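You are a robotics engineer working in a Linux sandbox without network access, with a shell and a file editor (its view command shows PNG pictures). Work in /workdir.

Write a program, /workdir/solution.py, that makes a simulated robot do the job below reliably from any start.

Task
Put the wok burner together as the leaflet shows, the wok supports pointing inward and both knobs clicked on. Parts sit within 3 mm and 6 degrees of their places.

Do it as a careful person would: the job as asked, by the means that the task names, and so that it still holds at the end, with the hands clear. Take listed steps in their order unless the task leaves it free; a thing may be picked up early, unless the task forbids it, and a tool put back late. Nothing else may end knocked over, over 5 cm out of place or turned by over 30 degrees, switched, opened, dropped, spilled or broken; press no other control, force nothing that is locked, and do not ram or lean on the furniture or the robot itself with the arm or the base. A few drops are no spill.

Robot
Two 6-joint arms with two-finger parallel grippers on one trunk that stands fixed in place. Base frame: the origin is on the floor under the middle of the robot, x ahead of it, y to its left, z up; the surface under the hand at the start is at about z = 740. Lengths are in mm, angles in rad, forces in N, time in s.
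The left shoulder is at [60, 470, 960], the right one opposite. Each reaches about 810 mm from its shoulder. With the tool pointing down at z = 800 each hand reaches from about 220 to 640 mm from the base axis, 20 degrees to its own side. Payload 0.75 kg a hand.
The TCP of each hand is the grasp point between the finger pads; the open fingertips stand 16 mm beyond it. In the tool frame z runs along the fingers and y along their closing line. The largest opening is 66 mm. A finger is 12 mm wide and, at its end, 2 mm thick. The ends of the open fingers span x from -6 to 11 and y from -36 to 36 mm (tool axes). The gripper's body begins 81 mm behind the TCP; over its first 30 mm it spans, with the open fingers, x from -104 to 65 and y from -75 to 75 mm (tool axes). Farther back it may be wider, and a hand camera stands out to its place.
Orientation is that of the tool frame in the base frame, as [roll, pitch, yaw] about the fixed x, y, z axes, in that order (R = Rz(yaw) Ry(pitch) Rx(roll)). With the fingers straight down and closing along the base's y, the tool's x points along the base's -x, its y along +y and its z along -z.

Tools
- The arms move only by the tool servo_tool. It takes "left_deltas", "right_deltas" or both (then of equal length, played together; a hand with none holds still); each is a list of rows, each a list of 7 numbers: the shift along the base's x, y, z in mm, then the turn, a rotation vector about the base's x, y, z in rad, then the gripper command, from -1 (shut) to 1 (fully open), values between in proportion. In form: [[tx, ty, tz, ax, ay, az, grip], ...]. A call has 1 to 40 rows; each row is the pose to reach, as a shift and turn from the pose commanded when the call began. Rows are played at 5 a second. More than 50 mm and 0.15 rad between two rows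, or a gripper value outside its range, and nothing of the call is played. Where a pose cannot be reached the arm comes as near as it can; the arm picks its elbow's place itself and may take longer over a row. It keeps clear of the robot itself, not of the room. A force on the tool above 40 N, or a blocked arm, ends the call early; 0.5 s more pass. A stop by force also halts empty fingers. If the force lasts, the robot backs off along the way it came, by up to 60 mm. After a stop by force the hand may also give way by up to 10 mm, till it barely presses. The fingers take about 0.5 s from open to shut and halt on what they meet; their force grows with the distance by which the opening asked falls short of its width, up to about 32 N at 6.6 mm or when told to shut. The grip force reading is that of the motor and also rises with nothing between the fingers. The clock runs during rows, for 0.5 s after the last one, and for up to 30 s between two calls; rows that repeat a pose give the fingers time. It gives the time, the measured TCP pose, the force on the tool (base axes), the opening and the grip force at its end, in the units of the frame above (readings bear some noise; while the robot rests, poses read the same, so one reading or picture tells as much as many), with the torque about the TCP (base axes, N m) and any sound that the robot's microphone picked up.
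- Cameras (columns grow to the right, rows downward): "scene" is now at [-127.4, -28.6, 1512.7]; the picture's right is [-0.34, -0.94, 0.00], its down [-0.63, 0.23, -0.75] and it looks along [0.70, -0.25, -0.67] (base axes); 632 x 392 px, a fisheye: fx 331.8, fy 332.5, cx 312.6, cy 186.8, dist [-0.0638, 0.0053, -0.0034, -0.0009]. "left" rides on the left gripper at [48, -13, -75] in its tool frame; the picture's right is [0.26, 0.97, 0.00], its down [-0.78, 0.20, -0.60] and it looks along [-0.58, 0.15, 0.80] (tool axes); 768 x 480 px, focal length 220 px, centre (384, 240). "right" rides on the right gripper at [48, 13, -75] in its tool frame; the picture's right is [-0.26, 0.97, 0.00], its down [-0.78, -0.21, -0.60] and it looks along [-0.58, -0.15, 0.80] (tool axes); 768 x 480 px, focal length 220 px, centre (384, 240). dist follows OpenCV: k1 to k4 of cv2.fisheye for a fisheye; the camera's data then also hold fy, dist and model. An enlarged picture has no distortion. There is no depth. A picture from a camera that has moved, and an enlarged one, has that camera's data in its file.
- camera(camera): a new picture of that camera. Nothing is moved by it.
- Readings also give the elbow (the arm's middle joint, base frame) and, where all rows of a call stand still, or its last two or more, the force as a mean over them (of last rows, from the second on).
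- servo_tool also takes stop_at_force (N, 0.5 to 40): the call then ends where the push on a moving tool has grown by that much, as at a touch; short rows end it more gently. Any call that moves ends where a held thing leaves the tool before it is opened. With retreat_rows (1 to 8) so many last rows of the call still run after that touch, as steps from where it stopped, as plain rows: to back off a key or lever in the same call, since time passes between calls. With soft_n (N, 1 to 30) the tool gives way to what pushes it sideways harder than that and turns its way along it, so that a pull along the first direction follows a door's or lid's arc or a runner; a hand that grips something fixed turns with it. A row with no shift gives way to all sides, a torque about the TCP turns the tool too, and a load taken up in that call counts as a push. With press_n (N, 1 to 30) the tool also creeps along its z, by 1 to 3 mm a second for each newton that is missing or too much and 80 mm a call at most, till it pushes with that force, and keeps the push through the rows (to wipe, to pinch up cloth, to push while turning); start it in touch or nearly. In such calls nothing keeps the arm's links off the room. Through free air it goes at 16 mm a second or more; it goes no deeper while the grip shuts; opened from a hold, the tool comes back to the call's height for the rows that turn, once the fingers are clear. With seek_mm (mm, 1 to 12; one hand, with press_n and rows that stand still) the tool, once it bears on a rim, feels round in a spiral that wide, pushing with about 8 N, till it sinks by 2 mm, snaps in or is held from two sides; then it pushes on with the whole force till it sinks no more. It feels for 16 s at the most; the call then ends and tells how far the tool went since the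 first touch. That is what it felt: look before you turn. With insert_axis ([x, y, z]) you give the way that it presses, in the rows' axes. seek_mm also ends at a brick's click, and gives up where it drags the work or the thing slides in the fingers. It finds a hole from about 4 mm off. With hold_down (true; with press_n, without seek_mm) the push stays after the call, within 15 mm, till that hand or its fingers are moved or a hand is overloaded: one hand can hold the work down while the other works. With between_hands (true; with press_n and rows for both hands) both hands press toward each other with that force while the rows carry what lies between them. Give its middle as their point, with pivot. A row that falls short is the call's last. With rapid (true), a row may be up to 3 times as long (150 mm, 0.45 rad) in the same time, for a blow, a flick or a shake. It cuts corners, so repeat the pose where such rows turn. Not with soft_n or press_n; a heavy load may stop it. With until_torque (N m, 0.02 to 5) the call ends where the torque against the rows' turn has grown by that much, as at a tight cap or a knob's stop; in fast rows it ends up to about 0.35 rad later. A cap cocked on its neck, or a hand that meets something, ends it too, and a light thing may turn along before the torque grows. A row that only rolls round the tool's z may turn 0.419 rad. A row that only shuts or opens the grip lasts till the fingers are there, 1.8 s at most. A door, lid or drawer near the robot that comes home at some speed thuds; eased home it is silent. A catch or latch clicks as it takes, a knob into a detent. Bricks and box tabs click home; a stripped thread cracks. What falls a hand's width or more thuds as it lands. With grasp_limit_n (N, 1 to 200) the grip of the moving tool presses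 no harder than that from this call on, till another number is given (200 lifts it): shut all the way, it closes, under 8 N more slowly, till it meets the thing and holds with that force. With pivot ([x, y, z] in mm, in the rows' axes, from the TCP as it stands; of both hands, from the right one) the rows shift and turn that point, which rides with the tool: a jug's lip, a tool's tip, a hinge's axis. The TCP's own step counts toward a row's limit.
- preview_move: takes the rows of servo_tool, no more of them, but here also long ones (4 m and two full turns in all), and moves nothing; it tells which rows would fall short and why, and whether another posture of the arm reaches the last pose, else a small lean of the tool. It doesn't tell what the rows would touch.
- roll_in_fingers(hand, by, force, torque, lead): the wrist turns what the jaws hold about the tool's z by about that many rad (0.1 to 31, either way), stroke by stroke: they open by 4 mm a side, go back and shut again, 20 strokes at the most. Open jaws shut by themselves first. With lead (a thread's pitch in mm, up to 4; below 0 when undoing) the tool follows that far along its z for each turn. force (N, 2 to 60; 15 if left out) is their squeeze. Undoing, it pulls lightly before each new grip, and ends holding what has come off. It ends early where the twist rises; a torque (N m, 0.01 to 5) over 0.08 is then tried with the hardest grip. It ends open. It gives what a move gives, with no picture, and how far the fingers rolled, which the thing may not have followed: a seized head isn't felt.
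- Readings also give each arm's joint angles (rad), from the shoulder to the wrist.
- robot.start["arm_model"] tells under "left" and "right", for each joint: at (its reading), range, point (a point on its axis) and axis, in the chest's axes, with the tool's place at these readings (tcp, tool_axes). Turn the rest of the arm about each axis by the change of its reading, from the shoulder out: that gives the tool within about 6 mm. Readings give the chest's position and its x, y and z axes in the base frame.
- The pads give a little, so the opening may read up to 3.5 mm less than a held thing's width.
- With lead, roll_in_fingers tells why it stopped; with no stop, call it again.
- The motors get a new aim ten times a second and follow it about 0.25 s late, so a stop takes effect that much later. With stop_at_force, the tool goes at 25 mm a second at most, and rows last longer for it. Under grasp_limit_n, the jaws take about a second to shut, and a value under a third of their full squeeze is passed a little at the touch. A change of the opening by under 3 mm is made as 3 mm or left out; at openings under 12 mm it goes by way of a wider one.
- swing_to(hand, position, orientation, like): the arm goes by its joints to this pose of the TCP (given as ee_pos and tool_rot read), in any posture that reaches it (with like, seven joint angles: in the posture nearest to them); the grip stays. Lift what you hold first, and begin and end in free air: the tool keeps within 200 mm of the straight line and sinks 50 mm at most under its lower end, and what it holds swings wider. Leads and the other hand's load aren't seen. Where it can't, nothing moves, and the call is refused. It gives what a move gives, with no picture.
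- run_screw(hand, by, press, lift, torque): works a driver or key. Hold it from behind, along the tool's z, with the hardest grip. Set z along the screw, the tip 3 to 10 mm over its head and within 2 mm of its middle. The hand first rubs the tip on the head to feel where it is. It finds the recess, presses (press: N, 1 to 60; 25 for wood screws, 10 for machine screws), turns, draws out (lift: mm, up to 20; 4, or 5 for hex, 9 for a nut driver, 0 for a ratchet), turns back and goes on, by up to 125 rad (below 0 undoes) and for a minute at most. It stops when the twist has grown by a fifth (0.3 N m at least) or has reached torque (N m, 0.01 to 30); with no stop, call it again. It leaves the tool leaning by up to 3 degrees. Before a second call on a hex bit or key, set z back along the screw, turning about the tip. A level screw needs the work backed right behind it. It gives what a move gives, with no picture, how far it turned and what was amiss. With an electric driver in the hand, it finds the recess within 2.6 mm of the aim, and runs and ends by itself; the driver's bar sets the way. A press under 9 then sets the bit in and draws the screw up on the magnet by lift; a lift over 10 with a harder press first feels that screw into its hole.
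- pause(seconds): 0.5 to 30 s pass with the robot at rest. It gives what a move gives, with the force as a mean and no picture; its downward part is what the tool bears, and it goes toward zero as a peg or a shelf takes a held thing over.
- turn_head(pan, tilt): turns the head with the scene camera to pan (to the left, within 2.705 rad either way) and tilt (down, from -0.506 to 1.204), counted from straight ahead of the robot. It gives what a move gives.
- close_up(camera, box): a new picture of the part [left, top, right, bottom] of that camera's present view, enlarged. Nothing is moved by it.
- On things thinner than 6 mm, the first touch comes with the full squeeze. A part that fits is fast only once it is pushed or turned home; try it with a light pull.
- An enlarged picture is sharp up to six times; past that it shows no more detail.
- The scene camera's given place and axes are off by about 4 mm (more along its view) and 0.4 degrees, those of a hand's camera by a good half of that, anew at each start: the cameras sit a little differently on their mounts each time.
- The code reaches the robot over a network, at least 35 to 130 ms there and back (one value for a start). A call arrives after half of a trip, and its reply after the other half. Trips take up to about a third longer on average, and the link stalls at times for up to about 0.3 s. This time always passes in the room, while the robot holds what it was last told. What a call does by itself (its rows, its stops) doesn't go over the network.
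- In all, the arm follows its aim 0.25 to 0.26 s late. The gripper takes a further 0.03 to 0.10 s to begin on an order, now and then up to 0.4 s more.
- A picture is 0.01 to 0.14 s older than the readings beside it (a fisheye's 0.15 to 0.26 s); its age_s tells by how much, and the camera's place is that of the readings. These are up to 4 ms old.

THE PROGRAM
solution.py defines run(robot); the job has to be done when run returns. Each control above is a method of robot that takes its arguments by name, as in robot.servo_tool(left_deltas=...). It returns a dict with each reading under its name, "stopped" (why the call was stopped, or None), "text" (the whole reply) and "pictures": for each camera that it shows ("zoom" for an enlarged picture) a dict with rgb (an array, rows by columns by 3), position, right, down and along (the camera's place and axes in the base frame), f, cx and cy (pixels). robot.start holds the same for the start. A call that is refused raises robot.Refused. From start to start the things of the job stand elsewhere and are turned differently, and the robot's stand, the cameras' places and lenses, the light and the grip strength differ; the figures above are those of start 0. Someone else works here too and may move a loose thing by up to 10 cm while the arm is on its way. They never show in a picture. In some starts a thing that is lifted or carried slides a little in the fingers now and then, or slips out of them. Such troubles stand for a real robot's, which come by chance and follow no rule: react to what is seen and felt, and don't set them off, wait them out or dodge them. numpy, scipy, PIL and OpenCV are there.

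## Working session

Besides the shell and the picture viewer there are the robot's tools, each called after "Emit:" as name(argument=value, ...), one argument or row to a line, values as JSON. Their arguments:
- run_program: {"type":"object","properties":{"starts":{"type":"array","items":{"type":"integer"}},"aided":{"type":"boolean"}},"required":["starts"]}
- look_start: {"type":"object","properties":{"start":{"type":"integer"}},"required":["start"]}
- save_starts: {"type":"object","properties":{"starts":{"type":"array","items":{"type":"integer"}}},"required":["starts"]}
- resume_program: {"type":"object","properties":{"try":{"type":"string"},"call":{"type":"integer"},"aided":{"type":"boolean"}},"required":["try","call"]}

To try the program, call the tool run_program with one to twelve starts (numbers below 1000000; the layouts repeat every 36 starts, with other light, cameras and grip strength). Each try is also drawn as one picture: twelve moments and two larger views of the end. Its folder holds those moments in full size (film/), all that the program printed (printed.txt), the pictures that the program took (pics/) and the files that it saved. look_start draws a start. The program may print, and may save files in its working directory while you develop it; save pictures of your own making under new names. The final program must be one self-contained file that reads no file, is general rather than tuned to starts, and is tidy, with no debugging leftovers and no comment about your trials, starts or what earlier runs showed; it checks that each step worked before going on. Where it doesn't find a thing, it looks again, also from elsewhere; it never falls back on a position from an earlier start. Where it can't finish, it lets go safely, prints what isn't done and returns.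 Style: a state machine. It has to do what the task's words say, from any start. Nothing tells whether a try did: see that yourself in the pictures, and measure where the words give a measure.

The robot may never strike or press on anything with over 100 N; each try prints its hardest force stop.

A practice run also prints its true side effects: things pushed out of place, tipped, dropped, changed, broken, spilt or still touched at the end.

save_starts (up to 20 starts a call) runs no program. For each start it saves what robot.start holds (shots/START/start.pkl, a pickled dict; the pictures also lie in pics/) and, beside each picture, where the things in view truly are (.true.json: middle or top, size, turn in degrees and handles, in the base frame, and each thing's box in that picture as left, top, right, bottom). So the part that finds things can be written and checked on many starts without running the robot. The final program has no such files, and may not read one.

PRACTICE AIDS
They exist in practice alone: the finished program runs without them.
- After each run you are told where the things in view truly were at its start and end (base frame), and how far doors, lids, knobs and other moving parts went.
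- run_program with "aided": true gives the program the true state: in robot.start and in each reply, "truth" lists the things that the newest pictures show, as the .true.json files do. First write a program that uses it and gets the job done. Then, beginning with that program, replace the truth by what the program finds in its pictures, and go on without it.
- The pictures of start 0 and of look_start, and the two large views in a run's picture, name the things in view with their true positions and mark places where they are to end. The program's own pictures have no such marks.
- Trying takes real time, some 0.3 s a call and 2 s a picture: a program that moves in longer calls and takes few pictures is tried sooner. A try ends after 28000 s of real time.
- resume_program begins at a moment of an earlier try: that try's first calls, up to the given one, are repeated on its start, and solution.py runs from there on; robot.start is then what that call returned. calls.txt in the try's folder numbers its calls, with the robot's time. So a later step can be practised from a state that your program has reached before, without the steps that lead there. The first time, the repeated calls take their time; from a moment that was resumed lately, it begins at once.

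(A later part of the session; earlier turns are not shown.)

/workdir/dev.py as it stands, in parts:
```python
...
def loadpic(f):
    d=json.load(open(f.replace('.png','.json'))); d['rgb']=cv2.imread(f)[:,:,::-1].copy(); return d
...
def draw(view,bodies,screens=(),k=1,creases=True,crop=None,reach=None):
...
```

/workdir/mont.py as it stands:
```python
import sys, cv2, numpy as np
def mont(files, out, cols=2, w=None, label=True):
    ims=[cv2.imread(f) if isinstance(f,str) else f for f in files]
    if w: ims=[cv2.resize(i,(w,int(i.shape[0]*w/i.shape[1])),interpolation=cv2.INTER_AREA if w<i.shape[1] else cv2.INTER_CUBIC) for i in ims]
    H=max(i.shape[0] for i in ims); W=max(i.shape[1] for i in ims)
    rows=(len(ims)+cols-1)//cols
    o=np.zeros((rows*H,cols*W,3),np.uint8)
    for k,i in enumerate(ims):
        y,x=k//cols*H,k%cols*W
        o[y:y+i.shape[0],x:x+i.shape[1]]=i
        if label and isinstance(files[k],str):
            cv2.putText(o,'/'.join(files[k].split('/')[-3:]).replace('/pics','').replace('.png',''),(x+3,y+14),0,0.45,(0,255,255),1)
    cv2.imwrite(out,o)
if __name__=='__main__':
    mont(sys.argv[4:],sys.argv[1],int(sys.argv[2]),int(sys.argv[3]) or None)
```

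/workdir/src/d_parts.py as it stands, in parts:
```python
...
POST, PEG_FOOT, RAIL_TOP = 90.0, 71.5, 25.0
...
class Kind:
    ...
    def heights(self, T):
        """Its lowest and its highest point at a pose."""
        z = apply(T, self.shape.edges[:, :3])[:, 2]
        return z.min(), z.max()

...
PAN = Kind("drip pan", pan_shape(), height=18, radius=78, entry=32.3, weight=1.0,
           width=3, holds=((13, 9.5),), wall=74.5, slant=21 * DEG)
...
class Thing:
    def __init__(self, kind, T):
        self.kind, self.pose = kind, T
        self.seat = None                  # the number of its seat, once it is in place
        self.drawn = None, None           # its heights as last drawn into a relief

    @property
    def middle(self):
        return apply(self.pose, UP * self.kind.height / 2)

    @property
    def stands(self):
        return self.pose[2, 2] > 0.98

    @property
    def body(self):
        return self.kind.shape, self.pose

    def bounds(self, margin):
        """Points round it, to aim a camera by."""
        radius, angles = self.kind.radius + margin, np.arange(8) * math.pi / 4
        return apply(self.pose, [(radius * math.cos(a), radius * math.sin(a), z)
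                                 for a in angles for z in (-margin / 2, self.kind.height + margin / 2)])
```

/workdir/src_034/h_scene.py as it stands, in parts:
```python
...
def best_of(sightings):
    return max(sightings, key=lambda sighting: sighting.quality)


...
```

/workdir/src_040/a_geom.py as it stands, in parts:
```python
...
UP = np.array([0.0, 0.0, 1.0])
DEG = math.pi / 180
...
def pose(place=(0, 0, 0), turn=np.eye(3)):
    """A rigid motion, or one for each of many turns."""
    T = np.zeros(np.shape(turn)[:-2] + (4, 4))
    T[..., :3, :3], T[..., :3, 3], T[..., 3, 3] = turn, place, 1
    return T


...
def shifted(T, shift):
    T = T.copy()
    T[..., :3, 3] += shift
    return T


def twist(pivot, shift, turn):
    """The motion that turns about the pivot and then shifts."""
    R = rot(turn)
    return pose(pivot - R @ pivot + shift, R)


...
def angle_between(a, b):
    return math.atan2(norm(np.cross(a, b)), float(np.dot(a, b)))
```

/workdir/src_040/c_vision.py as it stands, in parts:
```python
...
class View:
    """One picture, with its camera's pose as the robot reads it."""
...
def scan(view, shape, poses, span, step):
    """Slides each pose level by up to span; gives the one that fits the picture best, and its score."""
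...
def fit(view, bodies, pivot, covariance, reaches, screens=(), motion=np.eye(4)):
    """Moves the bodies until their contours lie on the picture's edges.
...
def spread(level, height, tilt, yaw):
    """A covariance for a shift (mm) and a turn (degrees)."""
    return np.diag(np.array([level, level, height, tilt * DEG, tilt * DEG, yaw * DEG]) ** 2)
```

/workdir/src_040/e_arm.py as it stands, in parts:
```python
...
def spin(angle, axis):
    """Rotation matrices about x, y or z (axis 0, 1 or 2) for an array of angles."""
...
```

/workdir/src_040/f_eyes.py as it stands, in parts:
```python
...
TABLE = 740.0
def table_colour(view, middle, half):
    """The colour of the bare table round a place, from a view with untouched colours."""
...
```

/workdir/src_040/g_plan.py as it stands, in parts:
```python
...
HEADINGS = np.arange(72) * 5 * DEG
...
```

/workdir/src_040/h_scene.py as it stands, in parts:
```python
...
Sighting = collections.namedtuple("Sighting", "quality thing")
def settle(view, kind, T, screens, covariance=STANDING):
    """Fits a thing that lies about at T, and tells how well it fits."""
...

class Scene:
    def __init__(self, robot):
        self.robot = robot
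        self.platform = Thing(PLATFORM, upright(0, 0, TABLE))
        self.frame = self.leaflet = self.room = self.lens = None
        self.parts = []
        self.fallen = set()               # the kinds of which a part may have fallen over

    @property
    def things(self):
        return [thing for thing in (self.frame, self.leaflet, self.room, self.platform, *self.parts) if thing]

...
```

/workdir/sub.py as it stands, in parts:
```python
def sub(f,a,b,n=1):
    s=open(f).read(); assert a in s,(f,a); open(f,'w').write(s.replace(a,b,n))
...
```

```bash
cd /workdir && ls runs/041_start1001/pics | grep png | head -50; cat runs/041_start1001/printed.txt | head; sed -n 1,60p devhooks.py; cat dev.py; cat sub.py
```

```text
000_left.png
000_right.png
000_scene.png
004_scene.png
005_zoom.png
006_zoom.png
007_zoom.png
008_zoom.png
010_zoom.png
013_left.png
014_left.png
016_left.png
022_right.png
023_right.png
025_right.png
028_zoom.png
030_zoom.png
037_zoom.png
051_zoom.png
052_zoom.png
054_zoom.png
057_left.png
062_right.png
067_left.png
072_right.png
077_left.png
082_right.png
087_left.png
092_right.png
095_zoom.png
098_zoom.png
099_zoom.png
101_zoom.png
104_left.png
108_right.png
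113_left.png
118_right.png
122_left.png
127_right.png
132_left.png
136_right.png
139_zoom.png
142_zoom.png
143_zoom.png
144_zoom.png
147_left.png
148_left.png
150_left.png
155_right.png
156_right.png
not done: 1 x drip pan
not done: 1 x burner head
not done: 1 x large cap
not done: 6 x small cap
not done: 1 x wind ring
not done: 4 x wok support
not done: 1 x red knob
not done: 1 x black knob


# ---- dev hooks
import os, time, pickle
np.set_printoptions(precision=1, suppress=True, linewidth=200)
_T0 = time.time(); _N = [0, 1]
def trace(*a):
    with open('trace.txt', 'a') as f:
        print(*[('%.2f' % x if isinstance(x, float) else x) for x in a], file=f)
def show(tag, view, bodies, screens=()):
    im = np.clip(view.image * 170, 0, 255).astype(np.uint8)[:, :, ::-1].copy()
    c = Contour(view, bodies, screens, True).search(4)
    if len(c.points):
        ok = agreement(c.offsets, c.merits, np.zeros(len(c.points)), 1.5)[1]
        for p, r, w in zip(c.pixels, c.rims, ok):
            cv2.circle(im, (int(p[0] * 16), int(p[1] * 16)), 12, ((0, 255, 0) if r else (255, 255, 0)) if w > 0.3 else (255, 0, 255), -1, cv2.LINE_AA, 4)
    os.makedirs('v', exist_ok=True); _N[0] += 1
    cv2.imwrite('v/%03d_%s.jpg' % (_N[0], tag), im, [cv2.IMWRITE_JPEG_QUALITY, 88])
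    with open('trace.txt', 'r+') as f:
        s = f.read(); f.seek(len(s) - 1); f.write(' #%d\n' % _N[0])

_LOG = {'moves': [], 'fits': []}
def trace_reply(arm, reply):
    arm.last = reply
    extra = [l for l in reply["text"].splitlines() if not l.startswith(("left_", "right_", "chest", "head", "t:", "left joints allow", "right joints allow"))]
    if extra: trace("!!", *extra)
def log_move(arm, start, aim, rows):
    import sys
    _LOG['moves'].append(dict(side=arm.side, start=start, aim=aim, end=arm.joints, cmd=arm.command, way=arm.way, burden=arm.burden, trim=arm.trim, rows=rows, by=[sys._getframe(k).f_code.co_name for k in (2, 3, 4)]))
def _name(shape):
    return next((k.name for k in (FRAME, LEAFLET, *STEPS) if k.shape is shape), None) or float(np.abs(shape.edges[:, 1]).min() * 2)
def log_fit(tag, view, bodies, screens, **more):
    _LOG['fits'].append(dict(tag=tag, n=_N[0] + 1, meta=view.meta, pose=view.pose, bodies=[(_name(s), T) for s, T in bodies], screens=[(_name(s), T) for s, T in screens], **more))
    if tag == 'placed': flush_logs()
def flush_logs():
    pickle.dump(_LOG, open('log.pkl', 'wb'))
import glob, pickle, json, time, sys
for f in sorted(glob.glob('/workdir/src/[a-y]_*.py')): exec(compile(open(f).read(),f,'exec'))
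from mont import mont
np.set_printoptions(precision=2,suppress=True,linewidth=200)
def loadpic(f):
    d=json.load(open(f.replace('.png','.json'))); d['rgb']=cv2.imread(f)[:,:,::-1].copy(); return d
def guess_white(rgb):
    a=rgb[::4,::4].reshape(-1,3).astype(float)+1
    m=(a[:,2]/a[:,0]>0.6)&(a[:,2]/a[:,0]<1.15)&(a.sum(1)>180)
    return np.median(a[m],0)
def mkview(p): 
    v=View(p,guess_white(p['rgb'][:p['rgb'].shape[0]//2])); v.rgb=p['rgb']; return v
def draw(view,bodies,screens=(),k=1,creases=True,crop=None,reach=None):
    im=np.clip(view.image*170,0,255).astype(np.uint8)[:,:,::-1].copy()
    o=np.zeros(2)
    if crop is not None: im=im[crop[1]:crop[3],crop[0]:crop[2]]; o=np.array(crop[:2])
    im=cv2.resize(im,None,fx=k,fy=k,interpolation=cv2.INTER_CUBIC)
    c=Contour(view,bodies,screens,creases)
    ok=np.ones(len(c.points))
    if reach: c.search(reach); ok=agreement(c.offsets,c.merits,np.zeros(len(ok)),1.5)[1]
    for p,r,w in zip(c.pixels,c.rims,ok):
        q=((p-o+0.5)*k-0.5)*16
        cv2.circle(im,(int(q[0]),int(q[1])),12,((0,255,0) if r else (255,255,0)) if w>0.3 else (255,0,255),-1,cv2.LINE_AA,4)
    return im
def loadlog(run):
    L=pickle.load(open(f'/workdir/runs/{run}/log.pkl','rb'))
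    for l in L:
        if 'pic' in l: l['pic']['rgb']=cv2.imdecode(l['pic']['rgb'],1)
    return L
NAMES={'enamel drip pan':PAN,'burner head':HEAD,'small flame cap':SMALL_CAP,'large flame cap':LARGE_CAP,'wind ring':RING,'wok support':SUPPORT,'red valve knob':RED_KNOB,'black valve knob':BLACK_KNOB}
def truething(t):
    T=upright(t['centre'][0],t['centre'][1],740,math.radians(t['yaw'])); k=NAMES[t['name']]
    return Thing(k,T@pose((24.5,0,0)) if k is SUPPORT else T)
def truths(st):
    out={}
    for c in ('scene','left','right'):
        d=json.load(open(f'/workdir/shots/{st}/pics/000_{c}.true.json'))
        for t in (d if isinstance(d,list) else d['things']): out[t['name'],tuple(t['centre'])]=t
    return list(out.values())
KINDS={k.name:k for k in (FRAME,LEAFLET,*STEPS)}
def shp(n): return KINDS[n].shape if isinstance(n,str) else finger_shape(n,1.0)
def loadfits(run):
    L=pickle.load(open(f'/workdir/runs/{run}/log.pkl','rb')); idx={}
    for f in glob.glob(f'/workdir/runs/{run}/pics/*.json'):
        d=json.load(open(f)); idx[tuple(d['position']),d['f'],d['cx'],d['cy']]=f[:-4]+'png'
    for l in L['fits']:
        m=l['meta'][0]; l['file']=idx.get((tuple(m['position']),m['f'],m['cx'],m['cy'])); l['run']=run
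    return L
def fitview(l):
    v=View(loadpic(l['file']),l['meta'][1]); v.image/=np.clip(np.percentile(v.image[::6,::6].mean(2),85),0.45,1.1); v.pose=l['pose']
    return v,[(shp(n),T) for n,T in l['bodies']],[(shp(n),T) for n,T in l['screens']]
def sub(f,a,b,n=1):
    s=open(f).read(); assert a in s,(f,a); open(f,'w').write(s.replace(a,b,n))
def between(f,a,b,new):
    s=open(f).read(); i=s.index(a); j=s.index(b,i+1) if b else len(s); open(f,'w').write(s[:i]+new+s[j:])
```

```bash
cd /workdir && P=runs/041_start1001/pics; python3 mont.py v/m.png 3 620 $P/037_zoom.png $P/051_zoom.png $P/062_right.png $P/072_right.png $P/082_right.png $P/095_zoom.png $P/092_right.png $P/054_zoom.png $P/098_zoom.png
```

```text
(no output)
```

View /workdir/v/m.png

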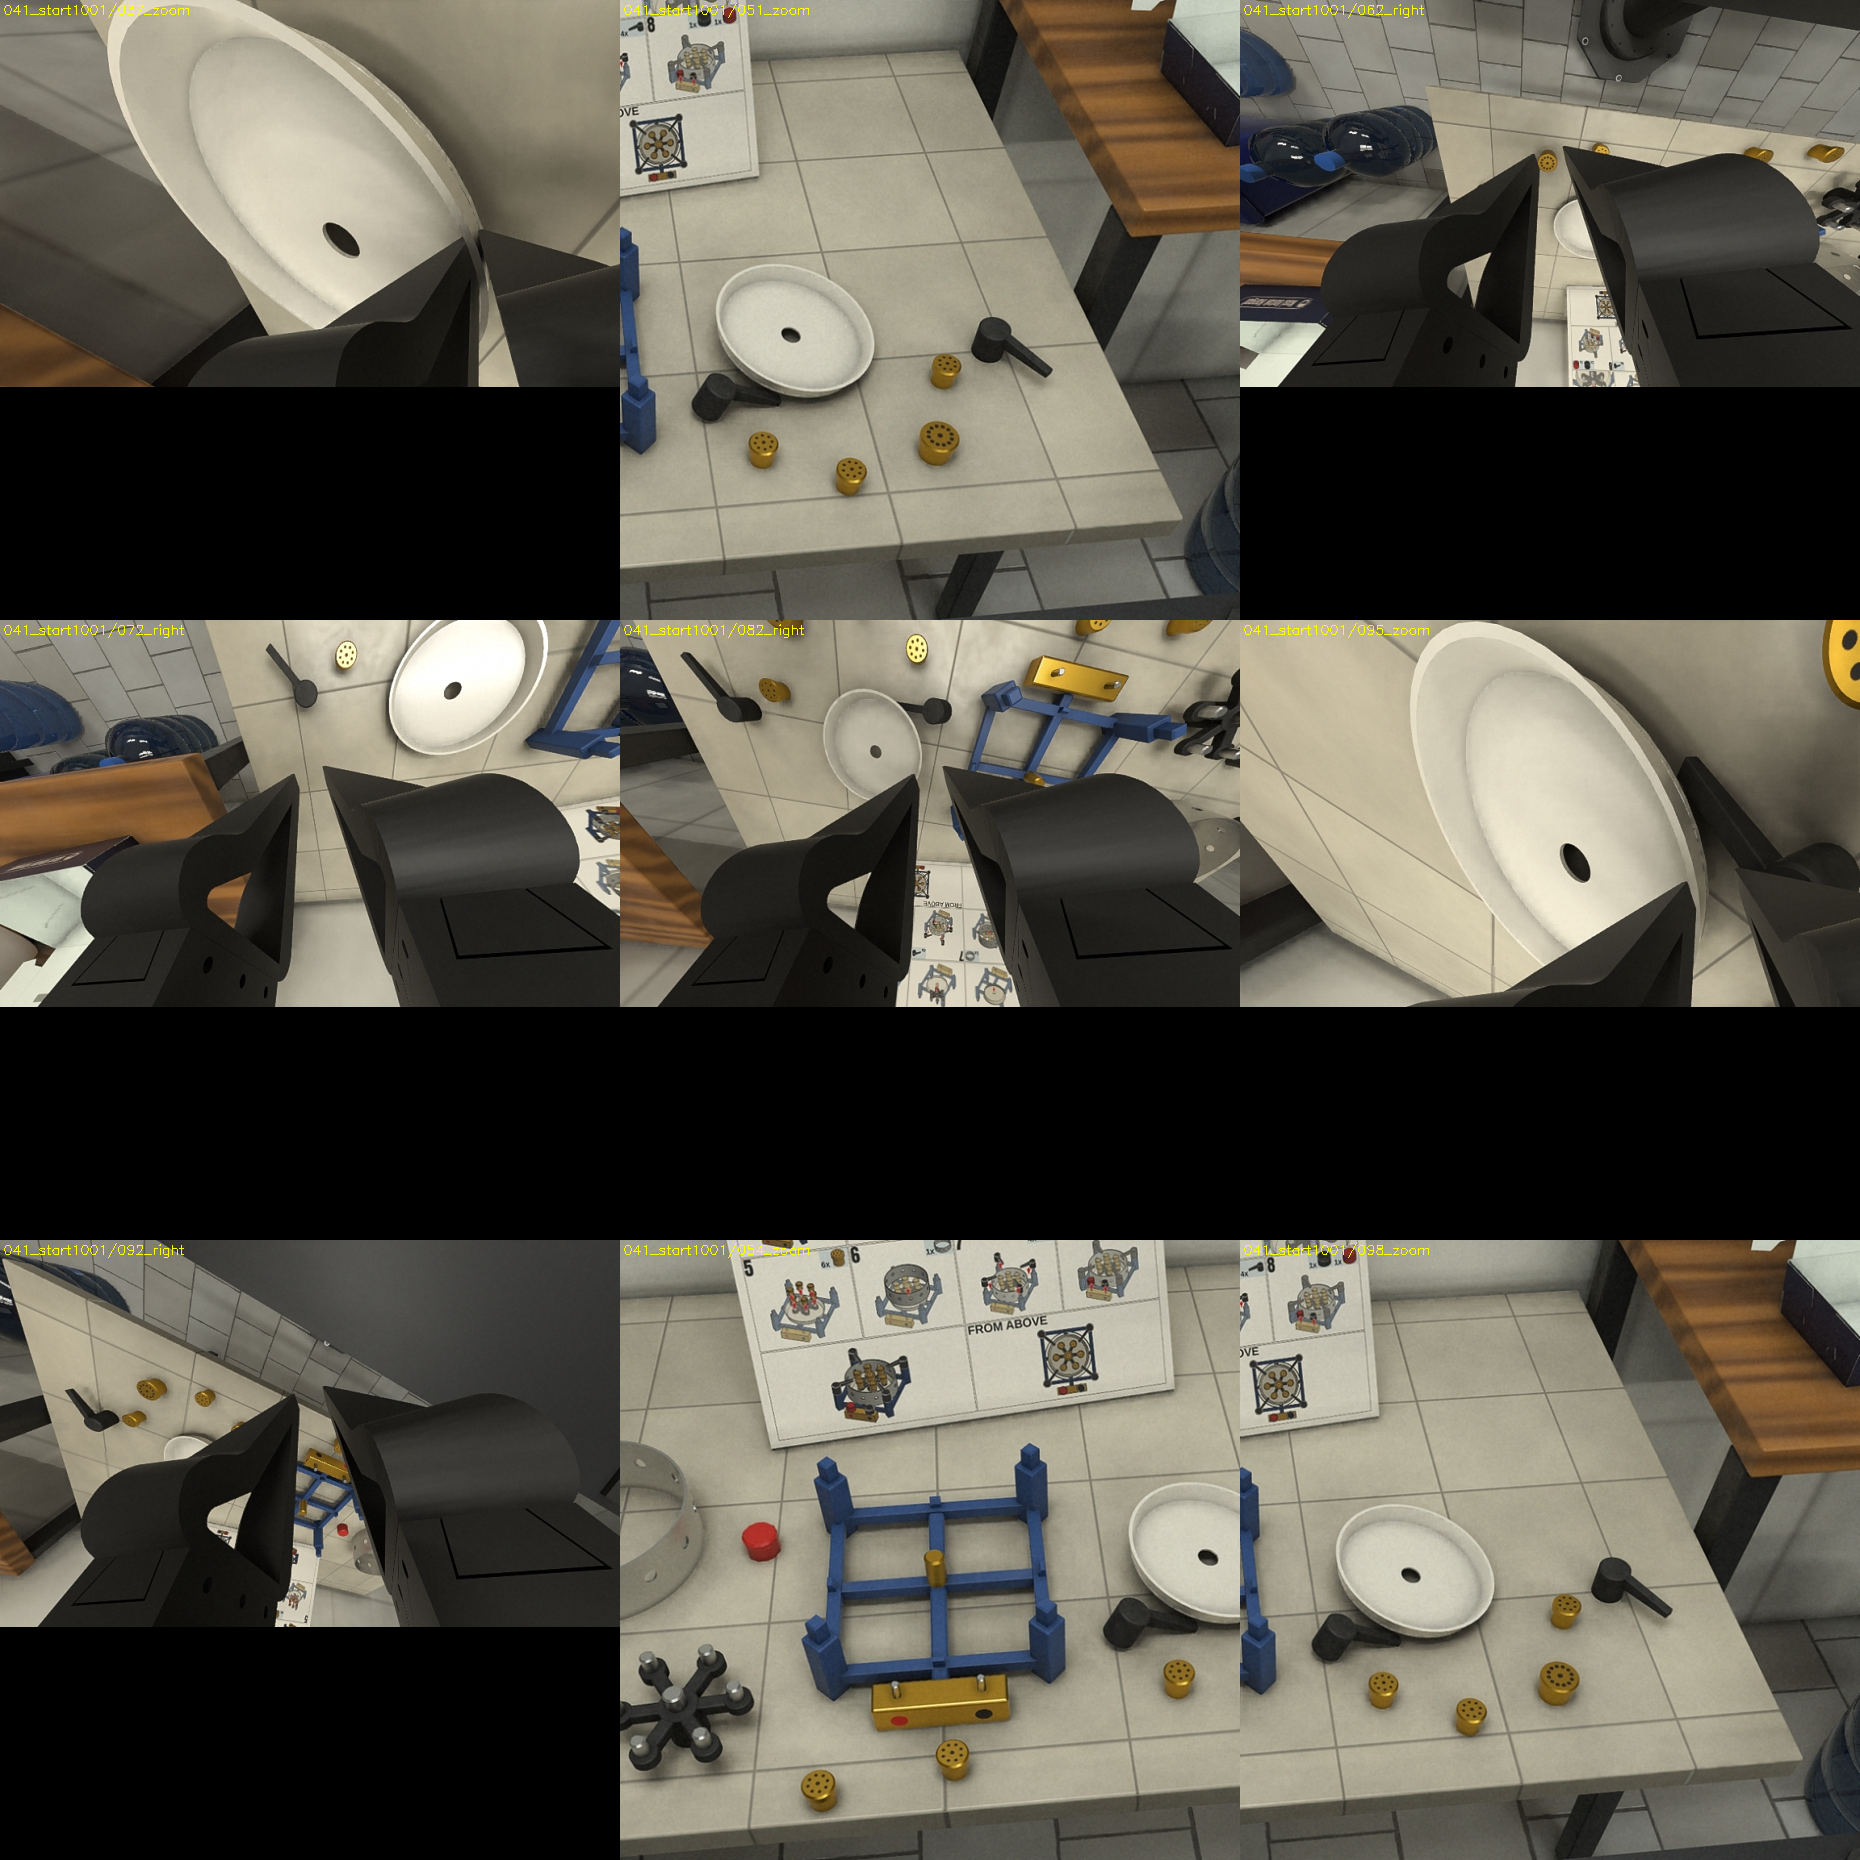

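```bash
cd /workdir && for f in runs/0{2,3,4}*/trace.txt; do python3 - "$f" <<'E'
import sys,re
f=sys.argv[1]; L=open(f).read().split('\n')
last=None
for i,l in enumerate(L):
    if l.startswith('=='): last=l
    if l.startswith('DROP OUT') and last:
        prev=[x for x in L[max(0,i-4):i] if 'BLOCKED' in x]
        nxt=next((x for x in L[i:] if x.startswith('==')),'-')
        short=lambda s: re.sub(r'\s+',' ',s)[3:62]
        print(f.split('/')[1], '|', short(last), '|', prev[0][8:34] if prev else '', '|', short(nxt)[:42])
E
done
```

```text
020_start11 | wok support right [ 350. -540.4] seat 2 spot None lean 5.00 | carry stopped in row 6 (ri | wok support right [ 376.6 -468.1] seat Non
020_start16 | burner head left [392.7 156.3] seat 0 spot None lean 45.00  |  | 
020_start6 | small cap right [ 617.4 -148.2] seat 4 spot None lean 20.00 | carry stopped in row 11 (r | small cap right [ 443. -423.7] seat None s
020_start6 | small cap right [ 443. -423.7] seat None spot [ 521.5 -419. | set_down stopped in row 4  | small cap right [ 435.2 -420.2] seat None 
024_start12 | wind ring left [534.9 258.2] seat 0 spot None lean 10.00 co | carry stopped in row 6 (le | wind ring left [537.1 310.5] seat 0 spot N
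024_start16 | burner head right [322.9 30.4] seat 0 spot None lean 15.00  | grip stopped in row 4 (rig | burner head right [324.5 30.9] seat 0 spot
025_start13 | black knob left [478. 232.1] seat 0 spot None lean 40.00 co | release out of reach | 
025_start18 | red knob left [314.4 234.7] seat 0 spot None lean 20.00 cos | release out of reach | black knob left [255.1 285.1] seat None sp
028_start6 | wok support left [294.8 311.8] seat None spot [293.1 41.3]  | set_down stopped in row 10 | wok support right [340.5 179.1] seat 3 spo
029_start42 | small cap right [ 623.1 -142.4] seat 2 spot None lean 20.00 |  | small cap right [ 598.4 -159.3] seat 2 spo
030_start36 | drip pan right [ 582.2 -335.2] seat 0 spot None lean 23.16  | grip stopped in row 4 (rig | drip pan right [ 578.1 -335.9] seat 0 spot
030_start54 | wok support left [455.5 341. ] seat None spot [346.4 36.8]  | set_down stopped in row 8  | wok support left [473.1 261. ] seat None s
031_start54 | small cap right [ 282.1 -541.5] seat 4 spot None lean 10.00 | carry stopped in row 5 (ri | small cap right [ 311.5 -473.5] seat None 
032_start74 | wind ring right [437.1 82.1] seat 0 spot None lean 20.00 co | carry stopped in row 4 (ri | wind ring right [436.8 98.4] seat 0 spot N
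032_start79 | wok support right [333.8 86.4] seat 0 spot None lean 35.00  | carry stopped in row 4 (ri | wok support left [338.5 128.9] seat None s
033_start86 | small cap right [ 215. -257.] seat 0 spot None lean 15.00 c | grip stopped in row 4 (rig | small cap right [ 218.6 -500.7] seat None 
033_start87 | wok support right [ 617.7 -564.3] seat 0 spot None lean 25. | carry stopped in row 7 (ri | wok support right [ 604.5 -504.5] seat Non
033_start88 | wok support left [483.6 370.9] seat 1 spot None lean 15.00  | carry stopped in row 8 (le | wok support left [458.6 316.5] seat 1 spot
033_start89 | wok support right [ 214.6 -472.1] seat 2 spot None lean 20. | carry stopped in row 6 (ri | wok support right [ 206.8 -489.9] seat 2 s
033_start91 | drip pan right [ 488. -254.4] seat 0 spot None lean 21.56 c | grip stopped in row 6 (rig | drip pan right [ 487.3 -261.9] seat 0 spot
034_start110 | small cap right [ 292.5 -507.7] seat 1 spot None lean 10.00 | grip stopped in row 4 (rig | small cap right [ 290. -513.5] seat None s
034_start82 | drip pan right [ 511.8 -309.5] seat 0 spot None lean 21.56  | carry stopped in row 8 (ri | drip pan right [ 470.4 -286.2] seat 0 spot
035_start125 | wok support right [ 218.7 -489.3] seat 2 spot None lean 20. | grip stopped in row 4 (rig | wok support right [ 210.4 -481.2] seat 2 s
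035_start125 | wok support right [ 210.4 -481.2] seat 2 spot None lean 15. | carry stopped in row 10 (r | wok support right [ 257.1 -488.1] seat Non
039_start28 | wok support left [538.9 465.7] seat 0 spot None lean 32.50  | grip stopped in row 4 (lef | wok support left [541.3 459.7] seat 0 spot
040_start383 | burner head right [297.5 -23.9] seat 0 spot None lean 10.00 | carry stopped in row 5 (ri | burner head right [328.8 -61.3] seat None 
```

```bash
cd /workdir && cat ed.py; cat src/h_scene.py | grep -n "dev$"; cat exp6.py | head -60; cat > t51.py <<'E'
from dev import *
def lean_on(view, sighting, screens, verbose=True):
    quality, thing = sighting
    kind = thing.kind
    rough = []
    for tilt, axis, lift in itertools.product((8, 16, 24), spin(HEADINGS[::6], 2)[..., 0], (0, 20)):
        T = twist(thing.middle, 0, axis * tilt * DEG) @ thing.pose
        rough.append(scan(view, kind.shape, [shifted(T, UP * (TABLE + lift - kind.heights(T)[0]))], 36, 4))
    out=[]
    for T, score in sorted(rough, key=lambda found: -found[1])[:8]:
        t=Thing(kind,T)
        match = fit(view, [t.body], t.middle, spread(6, 8, 5, 5), (8, 4, 2.5, 1.5), screens)
        t.pose=match.motion@T
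        out.append(Sighting(match.quality,t))
        if verbose: print('   %.2f'%score, '%.2f'%match.quality, t.middle, t.pose[:3,2], kind.heights(t.pose)[0]-TABLE)
    return best_of(out)
def trace(*a): pass
def show(*a): pass
def log_fit(*a,**k): pass
ims=[]
for n in ('051_zoom','054_zoom','098_zoom','072_right','082_right'):
    p=loadpic(f'runs/041_start1001/pics/{n}.png')
    v=View(p,(1,1,1)); v=View(p,table_colour(v,(520,-300),150))
    places=[(x,y,TABLE) for x in range(380,800,120) for y in range(-450,0,120)]
    t0=time.time()
    rough=sorted([scan(v,PAN.shape,[pose(pl)],88,8) for pl in places],key=lambda f:-f[1])[:4]
    s=best_of(settle(v,PAN,T,[]) for T,_ in rough)
    print(n,[round(r[1],2) for r in rough],s.quality,s.thing.middle,time.time()-t0); t0=time.time()
    o=lean_on(v,s,[]); print(time.time()-t0)
    cv2.imwrite(f'v/p_{n}.png',draw(v,[o.thing.body],reach=4)); ims.append(f'v/p_{n}.png')
E
python3 t51.py
```

```text
from sub import *
g='src/g_plan.py'
sub(g,'after += crowded[sense * np.arange(1, count)].max() + 8','after += crowded[sense * np.arange(1, count)].max() + 2')
i='src/i_task.py'
sub(i,'''            plans += [swivel_plan(self.arms, part, reliefs[part]) for part in parts]
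''','''            swivels = (swivel_plan(self.arms, part, reliefs[part]) for part in parts)
            plans += [plan for plan in swivels
                      if plan.cost < least_taking_cost(self.arms, kind, plan.part.pose, reliefs[plan.part])]
''')
sub(i,'''    def let_go(self):''','''    def vantage(self, height):
        """The pose so high over the grip; or a higher one, if something would hide the part from there."""
        part, goal = self.part, self.part.pose @ self.plan.grasp
        points = apply(part.pose, part.kind.shape.edges[:, :3])
        points = points[points[:, 2] >= np.median(points[:, 2])]
        tools, costs = [shifted(goal, self.way_out(goal) * (height + rise)) for rise in range(0, 49, 8)], []
        for k, tool in enumerate(tools):
            eye = (tool @ self.camera.mount)[:3, 3]
            hits = [shape.first_hit(apply(inv(T), eye), apply(inv(T), points)) for shape, T in self.screens(part)]
            costs.append(max(np.any(np.less(hits, 1), 0).mean(), 0.3) + 0.04 * k)
        if np.argmin(costs): trace("vantage", height, np.array(costs) * 100)  # dev
        return tools[np.argmin(costs)]

    def let_go(self):''')
sub(i,'''        goal = part.pose @ self.plan.grasp
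        arm.opening = 0.0 if self.plan.swivel else openings(kind)[0]
        self.travel(arm, shifted(goal, self.way_out(goal) * HOVER))
''','''        arm.opening = 0.0 if self.plan.swivel else openings(kind)[0]
        self.travel(arm, self.vantage(HOVER))
''')
sub(i,'''        return self.descend if quality else self.lose_part
''','''        if not quality:
            return self.lose_part
        if self.plan.cost > HARD and norm((part.pose - believed)[:3, 3]) > 2 and self.setbacks < 6:
            self.setbacks += 0.5
            return self.choose            # a hard grip is planned anew for where the part really is
        return self.descend
''')
sub(i,'''        way_out = self.way_out(goal)
        arm.glide(shifted(goal, way_out * min(part.kind.heights(part.pose)[1] + 22 - goal[2, 3], HOVER)))
''','''        arm.glide(self.vantage(min(part.kind.heights(part.pose)[1] + 22 - goal[2, 3], HOVER)))
''')
sub(i,'arm.glide(shifted(goal, way_out * 2))','arm.glide(shifted(goal, self.way_out(goal) * 2))')
90:        trace("frame", quality, frame.pose[:2, 3], yaw_of(frame.pose) / DEG)  # dev
100:        trace("leaflet", 0.5, (inv(frame.pose) @ self.leaflet.pose)[:2, 3], yaw_of(self.leaflet.pose) / DEG)  # dev
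101:        show("leaflet", view, [self.leaflet.body, frame.body])  # dev
108:        trace("roll call", np.array(scores) * 100)  # dev
120:        trace("twists", np.array([(*part.middle[:2], match.quality * 100, (yaw_of(match.motion @ part.pose)) / DEG) for part, match in zip(parts, matches)]).ravel())  # dev
121:        show("review", view, [(part.kind.shape, match.motion @ part.pose) for part, match in zip(parts, matches)], self.screens(*parts))  # dev
132:            show("survey", view, [thing.body for thing in self.parts + [self.frame]])  # dev
147:            trace("  sighting", part.kind.name, quality, part.middle, part.pose[2, :3], bool(whole))  # dev
def run(robot):
    b = Builder(robot); rng = np.random.default_rng(1); out = []
    for arm in b.arms: arm.swing_home()
    relief = Relief([b.scene.platform])
    while len(out) < 700:
        arm = b.arms[len(out) % 2]; s = np.sign(arm.chain.shoulder[1])
        p = np.array([rng.uniform(195, 400), s * rng.uniform(-200, 640), rng.uniform(750, 830)])
        d = p - arm.chain.shoulder
        T = pose(p, tool_turn(math.atan2(d[1], d[0]) + rng.uniform(-1.6, 1.6), rng.uniform(-25, 60) * DEG))
        if not np.isfinite(arm.strain(T)) or not np.isfinite(arm.strain(shifted(T, UP * 50))): continue
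        pts = apply(T, gripper_points(40))
        room = relief.headroom(pts)[0]
        near = pts[pts[:, 0] < 205]
        if room < 1 or not len(near) or near[:, 2].min() > 841 + 45: continue
        O = arm.chain.forward(arm.command)
        rows = [[*(X[:3, 3] - O[:3, 3]).tolist(), *rotvec(X @ inv(O)).tolist(), 0.2] for X in (shifted(T, UP * 150), T)]
        try: r = robot.preview_move(**{arm.side + "_deltas": rows})["text"]
        except robot.Refused as e: r = 'refused ' + str(e)
        out.append((arm.side, T, r))
    pickle.dump(out, open('prev.pkl', 'wb'))
051_zoom [0.52, 0.48, 0.43, 0.32] 0.3169208642890365 [ 530.95 -194.56  749.  ] 0.40682125091552734
   0.65 0.83 [ 514.79 -194.73  763.72] [-0.04 -0.22  0.98] -0.9344398438589678
   0.64 0.83 [ 514.98 -194.78  763.52] [-0.04 -0.22  0.98] -1.1223729902002333
   0.63 0.83 [ 514.98 -194.78  763.52] [-0.04 -0.22  0.98] -1.1198423543316949
   0.63 0.83 [ 514.67 -194.7   763.86] [-0.04 -0.22  0.98] -0.7867012748190518
   0.62 0.83 [ 514.82 -194.74  763.7 ] [-0.04 -0.22  0.98] -0.9637750549245538
   0.62 0.69 [ 504.41 -193.16  775.5 ] [-0.03 -0.2   0.98] 11.981859657166979
   0.61 0.57 [ 505.39 -191.98  774.66] [-0.03 -0.17  0.99] 13.584597907751572
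   0.57 0.48 [ 512.79 -193.31  763.83] [-0.11 -0.15  0.98] 1.5231930750803713
0.9259307384490967
054_zoom [0.56, 0.54, 0.35, 0.32] 0.5140058635995524 [ 665.88 -321.14  749.  ] 0.2582569122314453
   0.58 0.49 [ 637.06 -310.87  802.03] [0.14 0.31 0.94] 29.130029713035015
   0.57 0.47 [ 637.86 -310.64  803.64] [-0.05  0.36  0.93] 29.19813743626014
   0.57 0.33 [ 673.17 -308.95  785.6 ] [-0.19 -0.02  0.98] 23.125451447132036
   0.54 0.35 [ 689.12 -310.58  772.81] [ 0.11 -0.08  0.99] 14.225283838661653
   0.53 0.37 [ 647.6  -308.4   789.42] [0.04 0.01 1.  ] 37.58822880287789
   0.52 0.51 [ 638.47 -312.51  774.86] [-0.03 -0.01  1.  ] 23.730708461796326
   0.49 0.37 [ 684.04 -311.15  781.59] [-0.39 -0.01  0.92] 4.881510800234764
   0.49 0.35 [ 664.02 -307.43  792.7 ] [0.04 0.02 1.  ] 40.291796160418244
0.3614516258239746
098_zoom [0.52, 0.48, 0.43, 0.32] 0.30672730744975185 [ 531.3  -194.68  749.  ] 0.35687851905822754
   0.64 0.83 [ 514.8  -194.73  763.81] [-0.04 -0.22  0.98] -0.8597851026676153
   0.63 0.83 [ 515.03 -194.79  763.56] [-0.04 -0.22  0.98] -1.0790462035762403
   0.63 0.83 [ 515.   -194.79  763.59] [-0.04 -0.22  0.98] -1.0531146989138733
   0.62 0.83 [ 514.73 -194.71  763.9 ] [-0.04 -0.22  0.98] -0.7534135006114866
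   0.62 0.83 [ 514.87 -194.75  763.74] [-0.04 -0.22  0.98] -0.9219821298942179
   0.61 0.69 [ 504.09 -193.07  775.88] [-0.03 -0.2   0.98] 12.28957805020184
   0.60 0.56 [ 503.88 -191.45  776.48] [-0.02 -0.17  0.99] 15.413218829923721
   0.58 0.47 [ 510.65 -192.66  767.15] [-0.08 -0.15  0.99] 6.215936545850468
0.8525862693786621
072_right [0.58, 0.5, 0.42, 0.42] 0.39213953769720905 [ 521.41 -191.97  749.  ] 0.4873781204223633
   0.71 0.55 [ 524.79 -198.66  766.4 ] [ 0.05 -0.27  0.96] -1.7429974904630399
   0.70 0.57 [ 522.09 -198.09  766.83] [-0.04 -0.24  0.97] 0.6614903757750881
   0.70 0.58 [ 524.33 -197.6   766.27] [ 0.03 -0.24  0.97] 0.07429690875721917
   0.70 0.62 [ 520.9  -196.59  765.43] [-0.09 -0.23  0.97] -1.076489780093766
   0.69 0.61 [ 520.84 -196.56  765.45] [-0.09 -0.23  0.97] -1.0199256363237055
   0.68 0.58 [ 522.05 -197.84  766.6 ] [-0.05 -0.24  0.97] 0.46598022318198673
   0.66 0.66 [ 518.1  -197.43  769.88] [-0.14 -0.15  0.98] 6.032312380284338
   0.66 0.91 [ 521.75 -191.57  762.38] [-0.07 -0.18  0.98] -0.654313927727685
0.6328580379486084
082_right [0.49, 0.33, 0.31, 0.29] 0.3351401355645373 [ 514.99 -193.    749.  ] 0.415632963180542
   0.53 0.64 [ 511.12 -187.79  771.68] [-0.09 -0.2   0.98] 7.2788492301421
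   0.53 0.64 [ 511.11 -187.76  771.76] [-0.09 -0.2   0.98] 7.338870747270221
   0.53 0.63 [ 511.1  -187.73  771.9 ] [-0.09 -0.2   0.98] 7.4114008411803525
   0.50 0.64 [ 511.09 -187.73  771.92] [-0.09 -0.2   0.98] 7.404253288322138
   0.50 0.64 [ 511.1  -187.73  771.85] [-0.09 -0.2   0.98] 7.378388355696984
   0.49 0.57 [ 511.14 -190.26  768.27] [-0.12 -0.21  0.97] 2.298412102224461
   0.49 0.64 [ 511.11 -187.78  771.73] [-0.09 -0.2   0.98] 7.306593162902345
   0.49 0.57 [ 511.16 -190.42  767.81] [-0.12 -0.21  0.97] 1.920332838166587
0.8585376739501953
```

```bash
cd /workdir && cat > ed.py <<'E'
from sub import *
d='src/d_parts.py'
sub(d,'''    @property
    def stands(self):
        return self.pose[2, 2] > 0.98
''','''    @property
    def tilt(self):
        return angle_between(self.pose[:3, 2], UP)

    @property
    def stands(self):
        return self.tilt < 3 * DEG
''')
h='src/h_scene.py'
sub(h,'''class Scene:
''','''def prop_up(view, sighting, screens):
    """A poor sighting of a large part, or a clearly better one in which it lies askew on other things."""
    quality, thing = sighting
    kind, rough, sightings = thing.kind, [], []
    if quality > 0.8 or kind.radius < 50:
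        return sighting
    for tilt, axis, lift in itertools.product((8, 17, 26), spin(HEADINGS[::6], 2)[..., 0], (0, RAIL_TOP)):
        T = twist(thing.middle, 0, axis * tilt * DEG) @ thing.pose
        rough.append(scan(view, kind.shape, [shifted(T, UP * (TABLE + lift - kind.heights(T)[0]))], 40, 4))
    for T, _ in sorted(rough, key=lambda found: -found[1])[:10]:
        other = Thing(kind, T)
        match = fit(view, [other.body], other.middle, spread(6, 8, 5, 5), (8, 4, 2.5, 1.5), screens)
        other.pose = match.motion @ T
        sight, gap = other.middle - view.eye, kind.heights(other.pose)[0] - TABLE
        if gap < 12:                      # the table tells its distance better than its size does
            other.pose = shifted(other.pose, -sight * gap / sight[2])
        sightings.append(Sighting(match.quality, other))
    best = best_of(sightings)
    trace("  prop up", kind.name, quality, best.quality, best.thing.middle, best.thing.tilt / DEG, kind.heights(best.thing.pose)[0] - TABLE)  # dev
    show("prop", view, [best.thing.body], screens)  # dev
    return best if best.quality > max(quality + 0.1, 0.55) else sighting


class Scene:
''')
E
python3 ed.py; sed -n 142,205p src/h_scene.py
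```

```text
                   for part in parts]
        trace("twists", np.array([(*part.middle[:2], match.quality * 100, (yaw_of(match.motion @ part.pose)) / DEG) for part, match in zip(parts, matches)]).ravel())  # dev
        show("review", view, [(part.kind.shape, match.motion @ part.pose) for part, match in zip(parts, matches)], self.screens(*parts))  # dev
        return [yaw_of(match.motion) if match.quality > 0.3 else 0.0 for match in matches]

    def survey(self):
        """Finds the loose parts anew. Those that the scene camera cannot see are believed to be where they were."""
        before = self.loose()
        self.parts = [part for part in self.parts if part not in before]
        for y in (-330, 330, 0):
            corners = list(itertools.product((-222, 400), (y - 220, y + 220), (0, 50)))
            view = self.picture(apply(self.frame.pose, corners))
            self.take_stock(view)
            show("survey", view, [thing.body for thing in self.parts + [self.frame]])  # dev
        for part in before:
            counts = [len(Contour(self.lens, [part.body], screens).points) for screens in (self.screens(), ())]
            if self.missing(part.kind) and counts[0] < 0.6 * counts[1] and self.is_free(part):
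                self.parts.append(part)

    def is_free(self, part):
        """Whether no other part is known to stand in its place."""
        return all(norm(part.middle - other.middle) > 22 for other in self.loose())

    def take_stock(self, view, in_front=()):
        """Adds the missing parts that the view shows on the worktop."""
        def note(sighting):
            quality, part = sighting
            whole = in_front or view.shows(view.project(part.bounds(0))).all()
            trace("  sighting", part.kind.name, quality, part.middle, part.pose[2, :3], bool(whole))  # dev
            clear = quality > (0.4 if part.kind.shape.faint else 0.6)
            if clear and whole and self.missing(part.kind) and self.on_worktop(part.middle) and self.is_free(part):
                self.parts.append(part)
                view.screen([part.body])

        view.screen([*in_front, *self.screens()])
        places = apply(self.frame.pose, [(x, y, 0) for x in range(-140, 400, 120) for y in range(-480, 481, 120)])
        places = places[view.shows(view.project(places))]
        for kind in (RING, PAN):
            if self.missing(kind):
                rough = [scan(view, kind.shape, [pose(place)], 88, 8) for place in places]
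                rough = sorted(rough, key=lambda found: -found[1])[:4]
                if rough:
                    note(best_of(settle(view, kind, T, [*in_front, *self.screens()]) for T, _ in rough))
        pixels = np.stack(np.meshgrid(*map(np.arange, view.size)), -1)
        places = view.on_plane(pixels, TABLE + 15)
        depths = (places - view.eye) @ view.pose[:3, 2]
        for paint, kinds in PAINTED.items():
            blobs = (view.map(paint, 1.0) > 0.5) & self.on_worktop(places) & (depths > 0)
            for _ in range(14):
                if not any(self.missing(kind) for kind in kinds):
                    break
                unexplained = (blobs & (view.clear > 0.5)).astype(np.uint8)
                girth = cv2.distanceTransform(unexplained, cv2.DIST_L2, 3) * depths / view.f
                peak = np.unravel_index(girth.argmax(), girth.shape)
                if girth[peak] < 4.5:
                    break
                screens = [*in_front, *self.screens()]
                sightings = [recognise(view, kind, places[peak], 55 if kind is HEAD else 15, [rest], screens)
                             for kind in kinds for rest in kind.rests[:None if kind in self.fallen else 1]]
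                note(max(sightings, key=lambda sighting: sighting.quality + 0.05 * sighting.thing.stands))
                blobs &= np.linalg.norm(places - places[peak], axis=2) > 20
```

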